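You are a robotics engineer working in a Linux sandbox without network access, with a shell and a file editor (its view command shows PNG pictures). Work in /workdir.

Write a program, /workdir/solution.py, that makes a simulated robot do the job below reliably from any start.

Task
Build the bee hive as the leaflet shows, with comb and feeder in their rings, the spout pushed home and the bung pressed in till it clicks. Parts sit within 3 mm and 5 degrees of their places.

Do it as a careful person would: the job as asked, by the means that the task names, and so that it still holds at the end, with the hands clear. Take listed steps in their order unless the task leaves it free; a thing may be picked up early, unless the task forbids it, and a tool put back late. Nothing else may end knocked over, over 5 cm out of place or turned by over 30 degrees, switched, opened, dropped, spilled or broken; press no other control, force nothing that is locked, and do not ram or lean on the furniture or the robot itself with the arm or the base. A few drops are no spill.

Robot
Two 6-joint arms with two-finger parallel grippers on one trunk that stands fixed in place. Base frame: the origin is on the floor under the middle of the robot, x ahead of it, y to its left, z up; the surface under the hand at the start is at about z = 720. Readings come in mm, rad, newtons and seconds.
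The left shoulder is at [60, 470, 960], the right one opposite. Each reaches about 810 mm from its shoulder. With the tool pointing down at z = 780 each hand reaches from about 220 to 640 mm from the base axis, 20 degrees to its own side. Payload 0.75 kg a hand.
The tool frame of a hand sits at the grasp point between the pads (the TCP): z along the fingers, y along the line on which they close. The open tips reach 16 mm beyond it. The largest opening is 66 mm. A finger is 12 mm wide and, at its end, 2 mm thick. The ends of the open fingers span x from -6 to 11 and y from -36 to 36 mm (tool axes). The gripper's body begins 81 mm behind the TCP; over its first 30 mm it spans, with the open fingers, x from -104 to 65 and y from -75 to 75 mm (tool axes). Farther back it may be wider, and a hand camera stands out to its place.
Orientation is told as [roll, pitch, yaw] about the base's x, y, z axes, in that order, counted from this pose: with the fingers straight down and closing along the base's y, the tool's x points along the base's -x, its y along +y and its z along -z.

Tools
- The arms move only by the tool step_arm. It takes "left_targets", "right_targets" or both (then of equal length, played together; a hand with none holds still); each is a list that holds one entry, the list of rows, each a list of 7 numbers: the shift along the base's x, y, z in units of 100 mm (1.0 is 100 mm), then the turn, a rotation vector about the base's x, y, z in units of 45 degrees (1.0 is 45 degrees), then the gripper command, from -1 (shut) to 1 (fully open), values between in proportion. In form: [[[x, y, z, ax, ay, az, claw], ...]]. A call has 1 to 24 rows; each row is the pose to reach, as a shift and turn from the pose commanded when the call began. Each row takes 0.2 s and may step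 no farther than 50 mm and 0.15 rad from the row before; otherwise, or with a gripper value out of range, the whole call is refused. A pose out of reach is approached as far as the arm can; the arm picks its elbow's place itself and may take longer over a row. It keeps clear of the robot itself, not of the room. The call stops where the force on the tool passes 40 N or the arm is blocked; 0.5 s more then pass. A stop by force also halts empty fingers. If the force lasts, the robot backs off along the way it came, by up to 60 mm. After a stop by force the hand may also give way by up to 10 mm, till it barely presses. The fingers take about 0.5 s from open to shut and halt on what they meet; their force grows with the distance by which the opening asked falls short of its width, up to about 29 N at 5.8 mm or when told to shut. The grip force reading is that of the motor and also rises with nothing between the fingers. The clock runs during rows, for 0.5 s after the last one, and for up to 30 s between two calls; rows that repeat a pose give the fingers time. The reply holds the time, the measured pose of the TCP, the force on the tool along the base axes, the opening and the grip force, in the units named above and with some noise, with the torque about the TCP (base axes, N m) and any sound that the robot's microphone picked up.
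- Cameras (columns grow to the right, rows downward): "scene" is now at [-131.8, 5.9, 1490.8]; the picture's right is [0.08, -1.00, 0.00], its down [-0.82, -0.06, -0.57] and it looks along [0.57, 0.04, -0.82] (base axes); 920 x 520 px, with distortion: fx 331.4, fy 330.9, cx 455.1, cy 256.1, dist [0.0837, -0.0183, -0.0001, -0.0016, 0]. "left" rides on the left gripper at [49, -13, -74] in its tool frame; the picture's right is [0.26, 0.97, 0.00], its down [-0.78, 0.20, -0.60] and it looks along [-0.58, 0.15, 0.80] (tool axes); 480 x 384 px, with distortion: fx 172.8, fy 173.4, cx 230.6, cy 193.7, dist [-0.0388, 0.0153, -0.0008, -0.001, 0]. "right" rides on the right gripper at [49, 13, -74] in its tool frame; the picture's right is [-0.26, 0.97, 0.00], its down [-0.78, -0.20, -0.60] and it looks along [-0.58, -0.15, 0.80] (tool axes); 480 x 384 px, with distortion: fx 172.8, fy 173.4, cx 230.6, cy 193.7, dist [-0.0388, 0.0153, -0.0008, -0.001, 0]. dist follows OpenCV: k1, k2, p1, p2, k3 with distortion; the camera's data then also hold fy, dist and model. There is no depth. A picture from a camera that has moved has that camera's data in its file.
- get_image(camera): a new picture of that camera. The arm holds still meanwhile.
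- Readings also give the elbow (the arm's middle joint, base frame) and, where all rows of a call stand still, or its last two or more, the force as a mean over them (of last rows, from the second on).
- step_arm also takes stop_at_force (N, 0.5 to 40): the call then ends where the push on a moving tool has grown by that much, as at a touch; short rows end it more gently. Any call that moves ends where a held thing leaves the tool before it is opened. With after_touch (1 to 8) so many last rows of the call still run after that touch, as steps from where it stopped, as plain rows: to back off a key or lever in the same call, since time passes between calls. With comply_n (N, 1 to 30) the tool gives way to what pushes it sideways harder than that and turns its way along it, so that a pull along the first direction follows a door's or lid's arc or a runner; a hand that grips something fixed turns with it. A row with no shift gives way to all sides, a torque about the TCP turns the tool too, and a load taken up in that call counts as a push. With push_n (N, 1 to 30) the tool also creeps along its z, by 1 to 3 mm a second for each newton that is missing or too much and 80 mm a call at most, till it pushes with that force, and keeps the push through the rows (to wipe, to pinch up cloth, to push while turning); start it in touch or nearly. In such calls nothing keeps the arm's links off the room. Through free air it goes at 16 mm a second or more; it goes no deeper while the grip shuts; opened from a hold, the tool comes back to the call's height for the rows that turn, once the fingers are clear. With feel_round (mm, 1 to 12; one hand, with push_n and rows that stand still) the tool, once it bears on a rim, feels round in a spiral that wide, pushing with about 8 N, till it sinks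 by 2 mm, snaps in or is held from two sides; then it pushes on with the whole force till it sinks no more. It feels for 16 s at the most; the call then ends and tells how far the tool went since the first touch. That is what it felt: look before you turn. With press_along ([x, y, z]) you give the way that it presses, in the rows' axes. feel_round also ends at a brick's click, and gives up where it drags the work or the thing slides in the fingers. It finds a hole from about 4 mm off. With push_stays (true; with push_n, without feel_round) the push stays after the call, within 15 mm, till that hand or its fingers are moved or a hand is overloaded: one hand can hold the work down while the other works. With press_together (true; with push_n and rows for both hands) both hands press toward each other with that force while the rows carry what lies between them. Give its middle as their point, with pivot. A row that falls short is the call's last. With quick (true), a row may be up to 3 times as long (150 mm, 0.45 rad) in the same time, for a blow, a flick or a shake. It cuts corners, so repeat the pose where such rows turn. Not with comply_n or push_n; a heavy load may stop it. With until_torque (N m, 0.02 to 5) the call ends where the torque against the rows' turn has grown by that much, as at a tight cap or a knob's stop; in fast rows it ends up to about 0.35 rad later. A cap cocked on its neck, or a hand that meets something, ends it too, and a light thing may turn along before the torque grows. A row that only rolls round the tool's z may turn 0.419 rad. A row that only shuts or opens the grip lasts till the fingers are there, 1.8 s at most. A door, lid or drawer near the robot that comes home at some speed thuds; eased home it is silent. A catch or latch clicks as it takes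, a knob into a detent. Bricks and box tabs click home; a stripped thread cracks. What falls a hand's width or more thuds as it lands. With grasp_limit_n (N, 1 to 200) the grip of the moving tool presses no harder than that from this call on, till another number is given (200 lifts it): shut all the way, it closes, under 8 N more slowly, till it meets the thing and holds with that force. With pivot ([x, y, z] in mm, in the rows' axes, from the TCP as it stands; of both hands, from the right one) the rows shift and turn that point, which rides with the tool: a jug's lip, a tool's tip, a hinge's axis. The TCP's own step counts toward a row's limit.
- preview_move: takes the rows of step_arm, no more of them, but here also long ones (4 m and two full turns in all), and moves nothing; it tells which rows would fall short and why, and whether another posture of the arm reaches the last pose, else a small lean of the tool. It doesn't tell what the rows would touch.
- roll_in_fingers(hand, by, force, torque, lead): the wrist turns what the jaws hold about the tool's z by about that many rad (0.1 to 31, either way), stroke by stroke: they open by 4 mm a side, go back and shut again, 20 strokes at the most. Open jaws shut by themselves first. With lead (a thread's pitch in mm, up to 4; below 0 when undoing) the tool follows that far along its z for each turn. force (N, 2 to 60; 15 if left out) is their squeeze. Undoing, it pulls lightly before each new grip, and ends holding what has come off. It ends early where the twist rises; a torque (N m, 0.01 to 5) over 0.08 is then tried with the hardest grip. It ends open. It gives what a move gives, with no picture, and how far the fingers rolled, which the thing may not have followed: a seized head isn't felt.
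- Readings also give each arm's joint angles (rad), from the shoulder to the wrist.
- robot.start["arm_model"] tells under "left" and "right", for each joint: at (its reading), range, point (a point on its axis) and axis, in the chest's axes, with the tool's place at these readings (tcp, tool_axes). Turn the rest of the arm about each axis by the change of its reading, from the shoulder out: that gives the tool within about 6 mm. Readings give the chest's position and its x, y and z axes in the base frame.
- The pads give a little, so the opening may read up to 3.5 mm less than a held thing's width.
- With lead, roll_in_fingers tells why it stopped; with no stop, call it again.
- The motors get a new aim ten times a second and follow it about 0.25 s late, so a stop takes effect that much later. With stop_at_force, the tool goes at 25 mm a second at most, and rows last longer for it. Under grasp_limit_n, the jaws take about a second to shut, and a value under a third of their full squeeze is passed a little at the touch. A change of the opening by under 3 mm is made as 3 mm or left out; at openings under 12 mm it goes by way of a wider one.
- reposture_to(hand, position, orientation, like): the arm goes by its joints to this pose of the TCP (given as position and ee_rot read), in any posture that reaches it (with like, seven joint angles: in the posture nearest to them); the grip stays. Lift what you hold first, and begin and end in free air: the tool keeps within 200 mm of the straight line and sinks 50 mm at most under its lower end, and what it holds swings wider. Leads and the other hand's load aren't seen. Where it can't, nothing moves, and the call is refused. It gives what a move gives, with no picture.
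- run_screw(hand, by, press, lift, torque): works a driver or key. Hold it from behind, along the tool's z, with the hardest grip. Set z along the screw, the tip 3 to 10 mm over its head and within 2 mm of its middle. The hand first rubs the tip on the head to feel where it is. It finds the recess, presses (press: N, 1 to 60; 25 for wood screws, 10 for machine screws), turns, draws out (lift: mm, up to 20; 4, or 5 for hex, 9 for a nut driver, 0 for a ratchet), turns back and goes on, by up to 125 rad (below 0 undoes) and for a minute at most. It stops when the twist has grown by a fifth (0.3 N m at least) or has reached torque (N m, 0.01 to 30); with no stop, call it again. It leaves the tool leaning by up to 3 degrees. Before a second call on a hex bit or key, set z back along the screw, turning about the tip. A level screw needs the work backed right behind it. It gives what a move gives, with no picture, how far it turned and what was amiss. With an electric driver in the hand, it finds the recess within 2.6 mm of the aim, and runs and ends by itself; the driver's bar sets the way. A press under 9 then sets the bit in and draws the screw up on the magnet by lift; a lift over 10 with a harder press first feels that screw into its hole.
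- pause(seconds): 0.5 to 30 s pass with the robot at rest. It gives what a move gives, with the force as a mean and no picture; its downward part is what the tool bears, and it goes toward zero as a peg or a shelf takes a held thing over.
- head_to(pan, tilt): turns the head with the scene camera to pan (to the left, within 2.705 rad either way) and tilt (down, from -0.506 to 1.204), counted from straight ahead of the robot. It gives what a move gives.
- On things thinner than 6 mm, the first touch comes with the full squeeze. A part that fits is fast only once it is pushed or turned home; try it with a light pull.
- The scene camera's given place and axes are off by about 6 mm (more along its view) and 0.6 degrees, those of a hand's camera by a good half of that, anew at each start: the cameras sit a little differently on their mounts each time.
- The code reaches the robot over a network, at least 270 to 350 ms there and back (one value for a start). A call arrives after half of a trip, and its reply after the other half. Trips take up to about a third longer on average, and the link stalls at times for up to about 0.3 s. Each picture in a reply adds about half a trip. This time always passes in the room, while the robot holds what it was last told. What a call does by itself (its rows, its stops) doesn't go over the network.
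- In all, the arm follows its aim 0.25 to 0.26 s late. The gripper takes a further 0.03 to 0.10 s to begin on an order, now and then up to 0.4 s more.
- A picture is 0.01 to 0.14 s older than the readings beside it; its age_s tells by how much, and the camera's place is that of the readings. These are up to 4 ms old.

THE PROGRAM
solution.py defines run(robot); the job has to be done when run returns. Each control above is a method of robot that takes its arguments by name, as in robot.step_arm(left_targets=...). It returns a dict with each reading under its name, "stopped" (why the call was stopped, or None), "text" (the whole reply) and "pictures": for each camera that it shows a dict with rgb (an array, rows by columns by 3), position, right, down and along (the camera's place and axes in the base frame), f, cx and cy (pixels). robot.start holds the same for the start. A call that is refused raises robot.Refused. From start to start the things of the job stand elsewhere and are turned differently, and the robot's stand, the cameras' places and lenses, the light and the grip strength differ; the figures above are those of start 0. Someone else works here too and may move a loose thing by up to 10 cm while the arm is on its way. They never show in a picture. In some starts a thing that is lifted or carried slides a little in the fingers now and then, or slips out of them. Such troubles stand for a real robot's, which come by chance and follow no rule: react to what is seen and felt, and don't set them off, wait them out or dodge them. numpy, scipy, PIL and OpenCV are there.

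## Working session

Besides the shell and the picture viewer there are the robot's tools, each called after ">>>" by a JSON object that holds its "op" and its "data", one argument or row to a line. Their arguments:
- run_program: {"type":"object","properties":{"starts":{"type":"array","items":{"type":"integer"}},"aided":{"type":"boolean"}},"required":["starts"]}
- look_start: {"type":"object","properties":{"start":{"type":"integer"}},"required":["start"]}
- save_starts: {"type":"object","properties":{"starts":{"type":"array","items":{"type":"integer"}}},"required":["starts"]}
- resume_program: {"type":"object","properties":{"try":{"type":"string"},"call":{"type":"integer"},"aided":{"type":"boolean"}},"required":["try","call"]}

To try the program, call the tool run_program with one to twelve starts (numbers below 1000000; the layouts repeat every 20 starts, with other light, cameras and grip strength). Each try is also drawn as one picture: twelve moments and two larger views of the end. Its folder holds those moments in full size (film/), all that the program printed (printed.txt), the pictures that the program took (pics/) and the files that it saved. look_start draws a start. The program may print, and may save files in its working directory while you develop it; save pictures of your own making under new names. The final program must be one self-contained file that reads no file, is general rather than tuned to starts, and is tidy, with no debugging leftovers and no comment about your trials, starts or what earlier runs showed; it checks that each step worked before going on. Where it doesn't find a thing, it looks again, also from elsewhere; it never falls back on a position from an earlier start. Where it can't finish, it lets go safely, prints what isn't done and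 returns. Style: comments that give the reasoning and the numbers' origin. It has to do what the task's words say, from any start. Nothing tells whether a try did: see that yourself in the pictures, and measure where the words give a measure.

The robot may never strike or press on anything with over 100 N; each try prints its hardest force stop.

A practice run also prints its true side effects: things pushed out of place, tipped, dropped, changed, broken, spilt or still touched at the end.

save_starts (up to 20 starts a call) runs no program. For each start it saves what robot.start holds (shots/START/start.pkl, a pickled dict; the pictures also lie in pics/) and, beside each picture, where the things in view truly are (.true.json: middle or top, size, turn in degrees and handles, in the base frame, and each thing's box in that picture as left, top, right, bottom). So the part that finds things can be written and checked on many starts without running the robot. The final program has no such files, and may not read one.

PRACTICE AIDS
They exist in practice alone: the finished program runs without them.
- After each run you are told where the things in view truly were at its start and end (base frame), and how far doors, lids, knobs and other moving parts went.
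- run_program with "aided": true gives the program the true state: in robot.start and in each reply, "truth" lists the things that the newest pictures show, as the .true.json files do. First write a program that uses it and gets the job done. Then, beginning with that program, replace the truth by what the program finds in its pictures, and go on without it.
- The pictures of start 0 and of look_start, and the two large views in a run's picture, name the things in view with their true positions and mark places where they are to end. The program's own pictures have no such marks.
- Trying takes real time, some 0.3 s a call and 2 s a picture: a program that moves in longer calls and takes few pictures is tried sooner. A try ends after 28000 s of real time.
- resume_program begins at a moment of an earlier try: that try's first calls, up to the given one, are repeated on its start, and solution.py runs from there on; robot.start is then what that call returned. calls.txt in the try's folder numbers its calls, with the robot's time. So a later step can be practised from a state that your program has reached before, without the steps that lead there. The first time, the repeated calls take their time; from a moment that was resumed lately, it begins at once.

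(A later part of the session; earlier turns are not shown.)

View /workdir/dev/v.png

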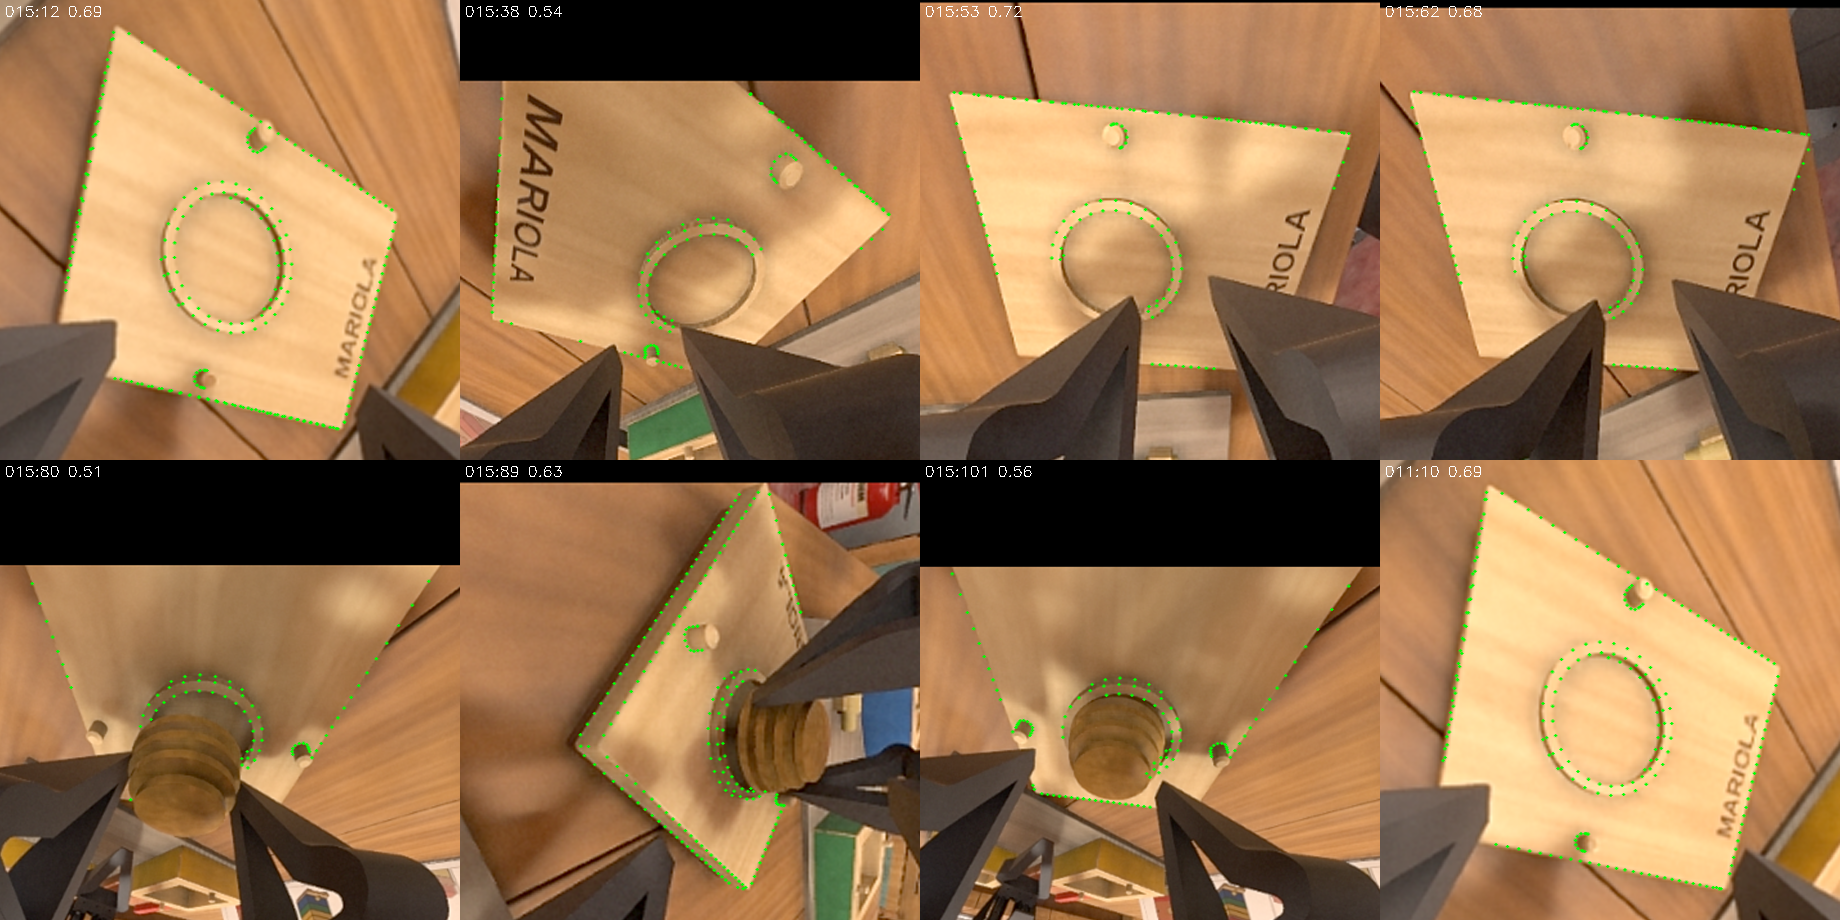

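```bash
cd /workdir; ls; ls src dev runs; wc -l src/*.py; cat src/a_geom.py src/b_shapes.py
```

```text
dev
pics
runs
shots
solution.py
src
start0
dev:
bot.py
built.py
c1.py
c2.py
c2.sh
cal007.pkl
d1.py
d2.py
d3.py
d4.py
d5.py
d6.py
d7.py
e1.py
e1_005_start3.pkl
e1_005_start7.pkl
e2.py
e3.py
ed.py
f1.py
f2.py
f3.py
fs.py
g1.pkl
g1.py
g2.pkl
g2.py
g3.py
g4.py
i1
i2
kin.py
lag.pkl
lib.py
m0.png
m1.py
m12.png
m16.png
m2.py
m3.py
m4.png
m8.png
mk.py
mock.py
mock.sh
mont.py
o1
o2
p2.py
p3.py
p4.py
p5.py
p6.py
plot.py
probe_lib.py
rp.py
show.py
v.png
v2.png
vis0.py
wrap.py
x1.py
x2.py

runs:
002_start1
003_start0
004_start0
005_start3
005_start7
006_start3
006_start8
007_start7
008_start7
009_start7
010_start7
011_start7
012_start7
013_start12
013_start3
013_start7
014_start7
015_start7

src:
a_geom.py
b_shapes.py
c_vision.py
d_arm.py
e_world.py
f_rig.py
g_job.py
  160 src/a_geom.py
  241 src/b_shapes.py
  185 src/c_vision.py
   90 src/d_arm.py
  261 src/e_world.py
  272 src/f_rig.py
  437 src/g_job.py
 1646 total
"""Builds the bee hive of the leaflet with two soft arms and three cameras.

The arms' readings are off by millimetres and degrees, while the pegs and holes
leave about a millimetre. So the program keeps one running estimate (a Kalman
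filter) of the arms' errors, the cameras' mounts and every part's pose, and
feeds it by fitting the parts' known edges to the pictures. One hand carries a
part while the other hand's camera watches the joint from the side.

Lengths are in mm. A pose is a 4 x 4 matrix, a twist is (shift, rotation vector).
"""
import copy
import functools
import itertools

import cv2
import numpy as np
from numpy.lib.stride_tricks import sliding_window_view

DEG = np.pi / 180
X, Y, Z = np.eye(3)
TABLE_Z = 720.0
SIDES = ('left', 'right')


class Setback(Exception):
    """A step went wrong in a way that another attempt may mend."""


# ---------------------------------------------------------------- geometry

def first(items):
    return items[0]


def norm(v):
    return np.sqrt(np.einsum('...i,...i', v, v, dtype=float))


def unit(v):
    return v / (norm(v)[..., None] + 1e-12)


def rot(vector):
    return cv2.Rodrigues(np.asarray(vector, float))[0]


def rotvec(R):
    return cv2.Rodrigues(np.ascontiguousarray(R))[0].ravel()


def pose(R=np.eye(3), p=0):
    T = np.eye(4)
    T[:3, :3], T[:3, 3] = R, p
    return T


def shift(x, y, z):
    return pose(p=(x, y, z))


def turn(axis, degrees):
    return pose(rot(axis * degrees * DEG))


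def inv(T):
    return pose(T[:3, :3].T, -T[:3, :3].T @ T[:3, 3])


def apply(T, points):
    return points @ T[:3, :3].T + T[:3, 3]


def nudge(x):
    return pose(rot(x[3:]), x[:3])


def twist(T):
    return np.r_[T[:3, 3], rotvec(T[:3, :3])]


def adjoint(T):
    """Carries a twist from the frame T into the frame that T is given in."""
    A = np.zeros((6, 6))
    A[:3, :3] = A[3:, 3:] = T[:3, :3]
    A[:3, 3:] = np.cross(T[:3, 3], T[:3, :3].T).T
    return A


def between(A, B, share):
    return A @ nudge(twist(inv(A) @ B) * share)


def aligning(a, b):
    """The least rotation that turns the direction a into b."""
    axis = np.cross(a, b)
    return rot(unit(axis) * np.arctan2(norm(axis), a @ b))


def heading(v):
    return np.arctan2(v[1], v[0]) / DEG


def wrap(degrees):
    return (degrees + 180) % 360 - 180


def spread(mm, degrees):
    """Covariance of a twist from its standard deviations."""
    return np.diag(np.r_[np.ones(3) * mm, np.ones(3) * degrees * DEG] ** 2)


def box(x0, x1, y0, y1, z0, z1):
    return [(x0 + x1) / 2, (y0 + y1) / 2, (z0 + z1) / 2,
            abs(x1 - x0) / 2, abs(y1 - y0) / 2, abs(z1 - z0) / 2, 0]


def post(x, y, r, z0, z1):
    return [x, y, (z0 + z1) / 2, r, r, (z1 - z0) / 2, 1]


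class Solids:
    """Boxes and cylinders, given as pairs of a pose and a list of box() or post()."""

    def __init__(self, groups):
        rows = np.array([row for _, group in groups for row in group], float)
        poses = np.array([T for T, group in groups for _ in group])
        self.axes, self.half, self.round = poses[:, :3, :3], rows[:, 3:6], rows[:, 6:] > 0
        self.centre = poses[:, :3, 3] + np.einsum('mij,mj->mi', self.axes, rows[:, :3])
        self.size = norm(self.half)

    def distance(self, points, far=70.0):
        """Distance of each point from the nearest solid, below 0 inside, far at most."""
        middle = points.mean(0)
        near = norm(self.centre - middle) < self.size + norm(points - middle).max() + far
        local = np.abs((points - self.centre[near, None]) @ self.axes[near])
        radial = np.hypot(local[..., 0], local[..., 1])
        local[..., 0] = np.where(self.round[near], radial, local[..., 0])
        local[..., 1] *= ~self.round[near]
        out = local - self.half[near, None]
        return (norm(np.maximum(out, 0)) + np.minimum(out.max(2), 0)).min(0, initial=far)

    def hide(self, points, eye):
        """Which of the points are hidden from the eye."""
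        middle = points.sum(0) / max(len(points), 1)
        way = eye - middle
        foot = middle + np.clip((self.centre - middle) @ way / (way @ way), 0, 1)[:, None] * way
        near = norm(self.centre - foot) < self.size + norm(points - middle).max(initial=0)
        start = (points - self.centre[near, None]) @ self.axes[near]
        ray = (eye - points) @ self.axes[near] + 1e-9
        half = self.half[near, None] - 0.4      # so that a solid doesn't hide its own edges
        t1, t2 = (-half - start) / ray, (half - start) / ray
        (x, y, _), (u, v, _) = start.T, ray.T
        a, b = u * u + v * v, x * u + y * v
        root = np.sqrt(np.maximum(b * b - a * (x * x + y * y - half.T[0] ** 2), 0))
        root[:, ~self.round[near, 0]] = np.inf
        enter = functools.reduce(np.maximum, np.minimum(t1, t2).T, (-b - root) / a)
        leave = functools.reduce(np.minimum, np.maximum(t1, t2).T, (-b + root) / a)
        return ((leave > enter) & (leave > 0) & (leave < 1)).any(1)


# ---------------------------------------------------------------- the kit
# Sizes are those of the kit, measured from close-up pictures. A part's origin
# is the middle of its underside; x runs from peg to peg and -y is the front.

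HALF, INNER = 62.5, 44.5            # a frame's outer and inner half width
PEG_X, PEG_R, PEG_H = 53.5, 4.0, 11.0
FLOOR_H, LID_H, BOARD_H = 26.0, 16.0, 8.0
HOLE_Z = 23.0                       # the entrance, over the blue frame's underside
SPOUT_SHANK, SPOUT_LENGTH = 16.0, 44.0
BUNG_SHANK, BUNG_H = 12.0, 28.0


def line(a, b, facing=(0, 0, 0), step=5.0):
    """Rows of (point, tangent, the side from which alone the edge shows)."""
    a, b = np.array(a, float), np.array(b, float)
    n = max(2, round(norm(b - a) / step))
    share = np.linspace(0, 1, n + 2)[1:-1, None]
    return np.c_[a + share * (b - a), np.tile(np.r_[unit(b - a), facing], (n, 1))]


def circle(x, y, z, r, facing=(0, 0, 0)):
    a = np.linspace(0, 2 * np.pi, int(np.clip(3 * r, 10, 30)), endpoint=False)
    return np.c_[x + r * np.cos(a), y + r * np.sin(a), z + 0 * a,
                 -np.sin(a), np.cos(a), 0 * a, np.tile(facing, (len(a), 1))]


def ring_edges(inner, outer, z0, z1):
    """A low ring: its foot shows outside on the near side, inside on the far side."""
    rows = [circle(0, 0, z1, inner), circle(0, 0, z1, outer)]
    for r, sign in ((inner, -1), (outer, 1)):
        rows.append(circle(0, 0, z0, r))
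        rows[-1][:, 6:] = sign * unit(rows[-1][:, :3] * (1, 1, 0)) - 0.3 * Z
    return rows


def moved(T, rows):
    """Moves rows of a point followed by directions."""
    turned = rows[:, 3:].reshape(len(rows), -1, 3) @ T[:3, :3].T
    return np.c_[apply(T, rows[:, :3]), turned.reshape(len(rows), -1)]


def box_edges(solid, step=7.0):
    centre, half = np.array(solid[:3]), np.array(solid[3:6])
    corners = [np.array(c) for c in itertools.product((-1, 1), repeat=3)]
    return np.vstack([line(centre + a * half, centre + b * half, step=step)
                      for a, b in itertools.combinations(corners, 2) if (a != b).sum() == 1])


def grid(xs, ys, zs):
    return np.array(list(itertools.product(xs, ys, zs)), float)


def spots(points, facing):
    """Rows of (point, normal) at which a surface's colour is looked up."""
    return np.c_[points, np.broadcast_to(facing, points.shape)]


def ring_spots(r, z, facing=None):
    a = np.arange(12) * np.pi / 6
    out = np.c_[np.cos(a), np.sin(a), 0 * a]
    return spots(r * out + z * Z, out if facing is None else facing)


class Shape:
    """What a part fills and what it looks like.

    cones are (x, y, r0, z0, r1, z1): their outlines depend on the viewpoint.
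    colours are pairs of a colour's name and spots() of that colour.
    yaws are the turns that a search has to try, twins the further turns after
    which the part looks nearly the same, rest its pose over its footprint.
    """

    def __init__(self, solids, edges, colours, cones=(), yaws=(0,), twins=(), rest=np.eye(4)):
        self.solids, self.edges, self.cones = solids, np.vstack(edges), cones
        self.yaws, self.twins, self.rest = yaws, twins, rest
        self.spots = np.vstack([points for _, points in colours])
        self.spot_colours = np.concatenate(
            [[list(COLOURS).index(name)] * len(points) for name, points in colours])
        self.body = Solids([(np.eye(4), solids)])
        self.skin = np.vstack([self.edges[::2, :3], self.spots[:, :3]])
        low, high = self.edges[:, :3].min(0), self.edges[:, :3].max(0)
        self.centre, self.half = (low + high) / 2, (high - low) / 2
        self.radius = self.half.max()
        self.round = all(solid[6] for solid in solids)

    def outline(self, eye):
        """Rows of (point, tangent) of the edges that show from the eye."""
        edges = self.edges
        rows = [edges[((eye - edges[:, :3]) * edges[:, 6:]).sum(1) >= 0, :6]]
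        for x, y, r0, z0, r1, z1 in self.cones:
            slope = (r1 - r0) / (z1 - z0)
            cos = (r0 + slope * (eye[2] - z0)) / (np.hypot(eye[0] - x, eye[1] - y) + 1e-9)
            if abs(cos) < 1:
                rise = np.linspace(0, z1 - z0, round((z1 - z0) / 3) + 2)[1:-1, None]
                for a in np.arctan2(eye[1] - y, eye[0] - x) + np.arccos(cos) * np.array([-1, 1]):
                    out = np.array([np.cos(a), np.sin(a), 0])
                    along = Z + slope * out
                    rows.append(np.c_[(x, y, z0) + r0 * out + rise * along,
                                      np.tile(unit(along), (len(rise), 1))])
        rows = np.vstack(rows)
        return rows[~self.body.hide(rows[:, :3], eye)]


def pegs(z):
    """Solids, edges and cones of the two pegs; their last 2 mm taper."""
    xs = (-PEG_X, PEG_X)
    return ([post(x, 0, PEG_R, z, z + PEG_H) for x in xs],
            [circle(x, 0, z, PEG_R) for x in xs] + [circle(x, 0, z + PEG_H - 1, 3.4) for x in xs],
            [(x, 0, PEG_R, z, PEG_R, z + PEG_H - 2) for x in xs])


def frame_shape(paint, h, inside=()):
    solids, edges, cones = pegs(h)
    solids += [box(s * INNER, s * HALF, -HALF, HALF, 0, h) for s in (-1, 1)]
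    solids += [box(-HALF, HALF, s * INNER, s * HALF, 0, h) for s in (-1, 1)]
    edges += list(inside)
    colours = []
    # The paint stops 1.5 mm short of the wood's edges and stands 0.3 mm proud.
    # Where a painted face shows, the paint's rim is the clearer edge.
    x, y, z0, z1 = HALF - 1.2, -HALF - 0.3, 1.4, h - 1.7
    for angle in (0, 90, 180, 270):
        side = [line((-x, y, z1), (x, y, z1), -Y),
                line((-HALF, -HALF, h), (HALF, -HALF, h), Y),
                line((-INNER, -INNER, h), (INNER, -INNER, h))]
        for s in (-1, 1):
            side += [line((s * x, y, z0), (s * x, y, z1), -Y),
                     line((s * 9, y, z0), (s * x, y, z0), -Y)]
        patch = paint
        if paint == 'blue' and angle == 0:
            # The entrance lies in a bare patch, 21 wide and 32.4 high.
            patch = 'bare'
            side += [line((s * 10.6, y, z0), (s * 10.6, y, 32.4), -Y, 4) for s in (-1, 1)]
            side += [line((-10.6, y, 32.4), (10.6, y, 32.4), -Y, 4),
                     moved(shift(0, -HALF, HOLE_Z) @ turn(X, 90), circle(0, 0, 0, 7.2, Z))]
        T = turn(Z, angle)
        edges.append(moved(T, np.vstack(side)))
        face = grid((-50, -35, -20, 20, 35, 50), [y], (0.3 * h, 0.7 * h))
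        colours += [(paint, moved(T, spots(face, -Y))),
                    (patch, moved(T, spots(grid((-4, 4), [y], (7, 12)), -Y))),
                    ('wood', moved(T, spots(grid((-30, 30), [-PEG_X], [h]), Z)))]
    if paint == 'blue':
        return Shape(solids, edges, colours, cones, range(0, 90, 9), (90, 180, 270))
    solids.append(box(-INNER, INNER, -INNER, INNER, 0, 5))
    return Shape(solids, edges, colours, cones, range(0, 90, 9), (90,))


def floor_shape():
    """The origin is under the ring; the landing board adds 30 mm in front."""
    solids, edges, cones = pegs(FLOOR_H)
    plate = box(-HALF, HALF, -HALF - 30, HALF, 13, FLOOR_H)
    solids += [plate, box(-HALF + 6, HALF - 6, -HALF - 25, HALF - 5, 0, 13)]
    edges += [box_edges(plate, 5)] + [circle(0, 0, FLOOR_H + 3.5, r) for r in (27.4, 31.4)]
    top = grid((-52, -38, 38, 52), (-65, -40, -15, 20, 50), [FLOOR_H])
    return Shape(solids, edges, [('wood', spots(top, Z))], cones, range(0, 180, 9), (180,))


def lid_shape():
    solids = [box(-HALF, HALF, -HALF, HALF, 0, LID_H)]
    solids += [box(-HALF, HALF, s * 41, s * 57.5, LID_H, 31.5) for s in (-1, 1)]
    edges = [box_edges(solid) for solid in solids]
    edges += [circle(0, 0, LID_H, 9.45)] + [circle(x, 0, LID_H, 4.5) for x in (-PEG_X, PEG_X)]
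    xs = (-50, -30, 30, 50)
    colours = [('red', spots(grid(xs + (-10, 10), (-49, 49), [31.5]), Z)),
               ('pink', spots(grid(xs, (-18, 18), [LID_H]), Z))]
    return Shape(solids, edges, colours, yaws=range(0, 180, 9))


def round_shape(colour, tiers, extra=(), **more):
    """A turned part from its tiers (r0, z0, r1, z1)."""
    edges = [circle(0, 0, z, r) for r0, z0, r1, z1 in tiers for r, z in ((r0, z0), (r1, z1))]
    sides = [ring_spots(max(r0, r1), z0 + (z1 - z0) * s)
             for r0, z0, r1, z1 in tiers for s in (0.3, 0.7)]
    top = ring_spots(0.6 * tiers[-1][2], tiers[-1][3], Z)
    return Shape([post(0, 0, (r0 + r1) / 2, z0, z1) for r0, z0, r1, z1 in tiers],
                 edges + list(extra), [(colour, np.vstack(sides + [top]))],
                 [(0, 0, *tier) for tier in tiers], **more)


def board_shape():
    """A parts board. Its rim, along +y, is on the far side from the robot."""
    solids = [box(-150, 150, -155, 155, 0, BOARD_H), box(-150, 150, 147, 155, 0, 30)]
    top = grid((-138, -70, 0, 70, 138), (-143, -70, 0, 60, 115), [BOARD_H])
    return Shape(solids, [box_edges(solid, 16) for solid in solids],
                 [('grey', spots(top, Z))], yaws=range(-105, -74, 5))


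def fingertips_shape():
    """The open fingers' outlines in the tool's frame, as the hands' cameras see them."""
    edges, dark = [], []
    for s in (-1, 1):
        a, b = np.array([8.65, s * 33.1, 16.05]), np.array([-1.5, s * 32.9, 15.7])
        edges += [line(a, b, step=1.3), line(a, a + (7.65, s * 14.45, -36), step=3),
                  line(b, b + (-6.25, s * 1.5, -20), step=2.5)]
        dark += [(3.5 + x * (3 + 0.2 * k), s * 33, 14 - k) for x in (-1, 1) for k in (0, 6, 12)]
    return Shape([box(0, 1, 0, 1, -200, -199)], edges, [('black', spots(np.array(dark), -Z))])


# A tint is (log green/red, log blue/red, log brightness). Each picture is shifted
# till the table has this one, which takes out the light and the camera's cast.
TABLE_TINT = np.array([-0.44, -0.99, 4.61])
# Mean and scatter of each material's hue (degrees), saturation and brightness.
COLOURS = {
    'grey': ((-114.5, 0.5, 4.75), (5, 0.1, 0.35)),
    'wood': ((-111, 0.78, 5.1), (2.5, 0.1, 0.2)),
    'bare': ((-113, 0.85, 4.3), (7, 0.25, 0.5)),
    'blue': ((68, 0.7, 4.05), (14, 0.25, 0.4)),
    'green': ((-28, 0.43, 3.8), (24, 0.13, 0.35)),
    'yellow': ((-103.8, 1.77, 4.1), (2, 0.25, 0.3)),
    'red': ((-128.8, 1.87, 4.53), (2.5, 0.3, 0.3)),
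    'pink': ((-119.3, 1.21, 4.78), (1.5, 0.13, 0.2)),
    'wax': ((-109.7, 1.18, 4.5), (1.5, 0.2, 0.4)),
    'orange': ((-111, 2.1, 3.9), (2.5, 0.35, 0.4)),
    'cork': ((-113.2, 0.92, 4.65), (1.8, 0.14, 0.45)),
    'straw': ((-106.7, 0.85, 4.7), (1.8, 0.14, 0.45)),
    'black': ((0, 0.2, 3.3), (1000, 0.25, 0.6)),
}

HONEY_FRAME = frame_shape('yellow', 40, [circle(0, 0, 9, 16.5), circle(0, 0, 9, 20)] + [
    line((-INNER, y, 5), (INNER, y, 5)) for y in (-34.5, 34.5)])
SHAPES = {
    'lid': lid_shape(),
    'blue frame': frame_shape('blue', 60),
    'green frame': frame_shape('green', 45, [circle(0, 0, 5, 30)]),
    'first yellow frame': HONEY_FRAME,
    'second yellow frame': HONEY_FRAME,
    'floor': floor_shape(),
    'first board': board_shape(),
    'second board': board_shape(),
    'comb': round_shape('wax', [(r, z, r, z + 4) for r, z in ((25, 2), (24, 10), (22, 18), (18, 26))]),
    'feeder': round_shape('orange', [(15, 0, 17, 27.7)], [circle(0, 0, 27.7, 14.9)]),
    # The spout's z runs from its nose to its mouth, and it rests on its side.
    'spout': round_shape('straw', [(6.85, 0, 6.85, SPOUT_SHANK),
                                   (11, SPOUT_SHANK, 11, SPOUT_LENGTH)],
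                         [circle(0, 0, SPOUT_LENGTH, 5.7)], yaws=range(0, 360, 20),
                         rest=shift(22, 0, 11) @ turn(Y, -90)),
    'bung': round_shape('cork', [(9, 0, 9, BUNG_SHANK), (13.8, BUNG_SHANK, 13.8, BUNG_H)]),
}
FINGERTIPS = fingertips_shape()
BOARDS = ('first board', 'second board')
```

```bash
cd /workdir; cat src/c_vision.py src/d_arm.py
```

```text
# ---------------------------------------------------------------- pictures

DIRECTIONS = 12     # edge directions are told apart in steps of 15 degrees
BORDER = 60         # px of empty margin round the evidence maps


class Picture:
    """A camera's picture and the evidence of edges and colours in it."""

    def __init__(self, camera, data):
        self.camera = camera
        self.rgb = np.asarray(data['rgb'], np.float32)
        self.size = np.array(self.rgb.shape[1::-1])
        self.K = np.array([[data['f'], 0, data['cx']], [0, data['fy'], data['cy']], [0, 0, 1]])
        self.dist = np.array(data['dist'], float)
        u, _, v = np.linalg.svd(np.array([data['right'], data['down'], data['along']]).T)
        self.told = pose(u @ v, data['position'])
        self.maps = None

    def pixels(self, points):
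        """Projects points of the camera's frame; those behind it land far outside."""
        xy = points[..., :2] / np.maximum(points[..., 2:], 1e-3)
        x, y = xy[..., 0], xy[..., 1]
        r2 = np.minimum(x * x + y * y, 3)
        k1, k2, p1, p2 = self.dist[:4]
        gain = 1 + k1 * r2 + k2 * r2 * r2
        bent = np.stack([x * gain + 2 * p1 * x * y + p2 * (r2 + 2 * x * x),
                         y * gain + 2 * p2 * x * y + p1 * (r2 + 2 * y * y)], -1)
        return bent * self.K.diagonal()[:2] + self.K[:2, 2]

    def ray(self, uv):
        xy = cv2.undistortPoints(np.reshape(uv, (1, 1, 2)).astype(float), self.K, self.dist)
        return unit(np.r_[xy.ravel(), 1])

    def within(self, uv):
        return ((uv > 3) & (uv < self.size - 4)).all(-1)

    def sample(self, uv):
        uv = uv.astype(np.float32)
        return cv2.remap(self.rgb, uv[..., 0], uv[..., 1], cv2.INTER_CUBIC,
                         borderMode=cv2.BORDER_REPLICATE)

    def shades(self):
        """Hue, saturation and brightness of each pixel, balanced on the table."""
        log = np.log(cv2.GaussianBlur(self.rgb, (0, 0), 0.6) + 10)
        tints = np.dstack([log[..., 1] - log[..., 0], log[..., 2] - log[..., 0], log.mean(2)])
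        table = grid(range(300, 720, 10), range(-600, 600, 10), [TABLE_Z])
        uv = self.pixels(apply(inv(self.told), table))
        u, v = uv[self.within(uv)].astype(int).T
        offsets, cast = tints[v, u] - TABLE_TINT, np.zeros(3)
        for _ in range(8):      # mean shift to the commonest tint near the table's
            weight = np.exp(-0.5 * (((offsets - cast) / (0.07, 0.15, 0.3)) ** 2).sum(1))
            cast = weight @ offsets / (weight.sum() + 5)
        a, b, brightness = np.moveaxis(tints - np.float32(cast), 2, 0)
        return np.degrees(np.arctan2(b, a)), np.hypot(a, b), brightness

    def prepare(self):
        """One map of 0 to 1 for each edge direction, then one for each colour."""
        log = cv2.GaussianBlur(np.log(self.rgb + 12), (0, 0), 0.9)
        gx, gy = cv2.Sobel(log, -1, 1, 0) / 8, cv2.Sobel(log, -1, 0, 1) / 8
        xx, xy, yy = (gx * gx).sum(2), (gx * gy).sum(2), (gy * gy).sum(2)
        maps = []
        for a in np.arange(DIRECTIONS) * np.pi / DIRECTIONS:
            c, s = float(np.cos(a)), float(np.sin(a))
            across = np.maximum(xx * c * c + 2 * xy * c * s + yy * s * s, 0)
            edge = np.maximum(np.sqrt(across) - 1.5 * np.sqrt(np.abs(xx + yy - across)), 0)
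            maps.append(cv2.GaussianBlur(edge / (edge + 0.05), (0, 0), 0.9))
        shades = self.shades()
        for mean, scatter in COLOURS.values():
            off = sum(((shade - m) / s) ** 2 for shade, m, s in zip(shades, mean, scatter))
            maps.append(1 / (1 + (off / 6) ** 2))
        self.maps = np.pad(np.array(maps), ((0, 0), (BORDER, BORDER), (BORDER, BORDER)))

    def edge_offsets(self, uv, normal, reach):
        """How far along each normal the likeliest edge lies, and its weight."""
        steps = np.arange(-reach - 1, reach + 1.01, 0.5)
        across = uv[:, None] + steps[:, None] * normal[:, None]
        along = (normal[:, ::-1] * (1, -1))[:, None]
        profile = sum(self.sample(across + k * along) for k in (-1, 0, 1)) / 3
        slope, steps = norm(profile[:, 2:] - profile[:, :-2]), steps[2:-2]
        before, middle, after = slope[:, :-2], slope[:, 1:-1], slope[:, 2:]
        peaks = (middle >= before) & (middle > after) & (middle > 3)    # 3: the grain
        merit = peaks * np.sqrt(middle) * np.exp(-(steps / reach) ** 2)
        best = np.arange(len(uv)), merit.argmax(1)
        a, b, c = before[best], middle[best], after[best]
        offset = steps[best[1]] + 0.25 * (a - c) / np.minimum(a - 2 * b + c, -1e-6)
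        return np.where(peaks[best], offset, 0), peaks[best] * b / (b + 8)


class Sight:
    """One shape in one picture. Poses are the part's, in the camera's frame."""

    def __init__(self, picture, shape, blockers):
        self.picture, self.shape, self.blockers = picture, shape, blockers

    def shows(self, T, points):
        seen = apply(T, points)
        return self.picture.within(self.picture.pixels(seen)) & ~self.blockers.hide(seen, 0 * Z)

    def edges(self, T):
        """The edges in view, and their share of those that the part turns to us."""
        rows = self.shape.outline(inv(T)[:3, 3])
        shown = self.shows(T, rows[:, :3])
        return rows[shown], shown.mean() if len(rows) else 0

    def project(self, T, rows):
        uv = self.picture.pixels(apply(T, rows[:, :3]))
        along = unit(self.picture.pixels(apply(T, rows[:, :3] + 0.2 * rows[:, 3:])) - uv)
        return uv, along[:, ::-1] * (-1, 1)

    def evidence(self, T, reach):
        """Mean edge and colour evidence for all shifts of up to reach px."""
        shape, picture = self.shape, self.picture
        windows = sliding_window_view(picture.maps, (2 * reach + 1,) * 2, (1, 2))

        def total(channel, uv, weight):
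            u, v = (np.round(uv).astype(int) + BORDER - reach).T
            return np.tensordot(np.float32(weight), windows[channel, v, u], 1)

        rows, share = self.edges(T)
        uv, normal = self.project(T, rows)
        direction = np.round(np.arctan2(normal[:, 1], normal[:, 0]) / np.pi * DIRECTIONS)
        # A few edges would match anything, so over half hidden counts against a pose.
        edge = total(direction.astype(int) % DIRECTIONS, uv,
                     np.full(len(uv), min(1, 2 * share) / max(len(uv), 1)))
        eye, points = inv(T)[:3, 3], shape.spots[:, :3]
        facing = (unit(eye - points) * shape.spots[:, 3:]).sum(1) - 0.15
        shown = (facing > 0) & self.shows(T, points) & ~shape.body.hide(points, eye)
        # Each colour that should show has to be there, hence the geometric mean.
        colours = []
        for index in np.unique(shape.spot_colours):
            these = shown & (shape.spot_colours == index)
            if facing[these].sum() > 1:
                colours.append(total(DIRECTIONS + index, picture.pixels(apply(T, points[these])),
                                     facing[these] / facing[these].sum()))
        return edge, np.prod(colours, 0) ** (1 / len(colours)) if colours else 0 * edge

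    def match(self, T, reach):
        """The best shift of the pose across the picture, as (score, pose)."""
        edge, colour = self.evidence(T, reach)
        score = edge * (0.1 + colour)
        v, u = np.unravel_index(score.argmax(), score.shape)
        centre = apply(T, self.shape.centre)
        there = self.picture.ray(self.picture.pixels(centre) + (u - reach, v - reach))
        return score[v, u], pose(aligning(centre, there)) @ T

    def hunt(self, T, doubt, reach):
        """The likeliest few poses within the doubt: random tries, ever closer round the best."""
        root, rng = np.linalg.cholesky(doubt), np.random.default_rng(0)
        centre, best = self.shape.centre, [T]
        for scale, reach in ((1, reach), (0.8, min(reach, 10)), (0.5, 5), (0.3, 3))[:2 + 2 * (reach > 8)]:
            tries = list(best)
            for seed in itertools.islice(itertools.cycle(best), 28):
                U = seed @ nudge(scale * root @ rng.standard_normal(6))
                tries.append(pose(aligning(apply(U, centre), apply(seed, centre))) @ U)
            best = [U for _, U in sorted((self.match(U, reach) for U in tries), key=first)[-4:]]
        return best

    def fit(self, T, doubt, reaches=(4, 3, 2, 1.5, 1.5)):
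        """Fits the edges, starting at T; doubt is the covariance that ties the fit to T.

        Gives the pose, the information that the edges alone hold about a twist
        of it (matrix and vector), and the share of the edges that were met.
        """
        start, tie = T, np.linalg.inv(doubt)
        for reach in reaches:
            rows, _ = self.edges(T)
            if len(rows) < 12:
                return T, np.zeros((6, 6)), np.zeros(6), 0
            points = rows[:, :3]
            uv, normal = self.project(T, rows)
            offset, strength = self.picture.edge_offsets(uv, normal, reach)
            slope = np.stack([((self.picture.pixels(apply(T, points + 0.1 * e)) - uv) * normal).sum(1)
                              for e in np.eye(3)], 1) / 0.1
            J = np.c_[slope, np.cross(points, slope)]
            back, x = twist(inv(T) @ start), np.zeros(6)
            for _ in range(4):
                # Neighbouring points err alike: all count as 30 points of 0.3 px.
                met = strength / (1 + ((offset - J @ x) / (0.35 * reach)) ** 2) ** 2
                weighted = J.T * met * min(1, 30 / len(rows)) / 0.3 ** 2
                x = np.linalg.solve(weighted @ J + tie, weighted @ offset + tie @ back)
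            T = T @ nudge(x)
        return T, weighted @ J, weighted @ (offset - J @ x), met.mean()


# ---------------------------------------------------------------- the arms
# Link lengths and joint ranges are those of robot.start['arm_model'].

SHOULDER = {'left': np.array([60.0, 470, 960]), 'right': np.array([60.0, -470, 960])}
MIRROR = {'left': -1, 'right': 1}       # the left arm counts joints 1, 4 and 6 the other way
UPPER_ARM, FOREARM, WRIST_TO_TCP = np.array([60.0, 0, 300]), 300.0, 199.8
JOINT_RANGE = np.array([[-3.05, -1.81, 0.03, -3.05, -1.83, -3.05],
                        [3.05, 1.22, 3.10, 3.05, 2.19, 3.05]])
DOWN = turn(Y, 180)                     # the tool's pose at roll = pitch = yaw = 0
# A finger's half width and thickness along the tool's z; its middle is at x = 3.
FINGER = np.array([[-75, 23, 26], [-45, 30, 26], [-20, 17, 19], [0, 10, 8.5], [16, 5.2, 2]])
FINGER_X, FULL_OPENING = 3.0, 66.0
GRIPPER = [box(-22, 26, -75, 75, -103, -72),        # the fingers' rail
           box(26, 60, -36, 36, -100, -73),         # the camera
           box(-104, -22, -40, 40, -150, -100),     # the housing
           box(-40, 45, -45, 45, -200, -100)]       # motor and wrist


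def links(side, q):
    """Points on the six joints' axes, these axes, and the tool's pose."""
    sign = MIRROR[side]
    A = rot(Z * sign * q[0])
    B = A @ rot(Y * q[1])
    C = B @ rot(Y * q[2])
    D = C @ rot(Z * sign * q[3])
    R = D @ rot(Y * q[4]) @ rot(Z * sign * q[5])
    shoulder = SHOULDER[side]
    elbow = shoulder + B @ UPPER_ARM
    wrist = elbow + C[:, 2] * FOREARM
    return (np.array([shoulder, shoulder, elbow, wrist, wrist, wrist]),
            np.array([sign * Z, A[:, 1], A[:, 1], sign * C[:, 2], D[:, 1], sign * R[:, 2]]),
            pose(R, wrist + R[:, 2] * WRIST_TO_TCP))


def forward(side, q):
    return links(side, q)[2]


def jacobian(side, q, point=0 * Z):
    """The twist about a point, in base axes, that each joint gives the tool."""
    points, axes, _ = links(side, q)
    return np.c_[np.cross(axes, point - points), axes].T


def inverse(side, T):
    """Joint angles with the elbow up and the wrist bent forward, or None."""
    wrist = T[:3, 3] - T[:3, 2] * WRIST_TO_TCP - SHOULDER[side]
    a, b, c = norm(UPPER_ARM), FOREARM, norm(wrist)
    if not 50 < c < a + b:
        return None
    azimuth = np.arctan2(wrist[1], wrist[0])
    zenith = np.arccos(wrist[2] / c)
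    upper = zenith - np.arccos((a * a + c * c - b * b) / (2 * a * c))
    upper -= np.arctan2(UPPER_ARM[0], UPPER_ARM[2])
    fore = zenith + np.arccos((b * b + c * c - a * a) / (2 * b * c))
    M = (rot(Z * azimuth) @ rot(Y * fore)).T @ T[:3, :3]
    sign = MIRROR[side]
    return np.array([sign * azimuth, upper, fore - upper, sign * np.arctan2(M[1, 2], M[0, 2]),
                     np.arccos(np.clip(M[2, 2], -1, 1)), sign * np.arctan2(M[2, 1], -M[2, 0])])


def finger_size(z):
    return np.interp(z, FINGER[:, 0], FINGER[:, 1]), np.interp(z, FINGER[:, 0], FINGER[:, 2])


def arm_solids(side, q, opening, margin=0):
    """The arm as groups for Solids; the links are cylinders of 45 mm radius."""
    points, _, tool = links(side, q)
    hand = list(GRIPPER)
    cuts = (16, 8, 0, -10, -20, -45, -75)
    for z1, z0 in zip(cuts, cuts[1:]):
        width, thickness = np.maximum(finger_size(z0), finger_size(z1))
        hand += [box(FINGER_X - width - margin, FINGER_X + width + margin,
                     s * (opening / 2 - margin), s * (opening / 2 + thickness + margin),
                     z0, z1 + margin) for s in (-1, 1)]
    return [(tool, hand)] + [(pose(aligning(Z, b - a), a), [post(0, 0, 45, -30, norm(b - a) + 30)])
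                             for a, b in (points[1:3], points[2:4])]


def hand_points(opening):
    """Points on the hand's skin in the tool's frame, and the extra room each needs."""
    fingers = []
    for z in (16, 10, 3, -5, -14, -24, -34, -45, -58, -70):
        width, thickness = finger_size(z)
        fingers += [(FINGER_X + x * width, s * (opening / 2 + y * thickness), z) for s in (-1, 1)
                    for x, y in ((-1, 0), (0, 0), (1, 0), (-0.6, 1), (0.6, 1))]
    body = np.vstack([box_edges(solid, 16)[:, :3] for solid in GRIPPER])
    return np.vstack([fingers, body]), np.r_[np.zeros(len(fingers)), np.full(len(body), 5.0)]
```

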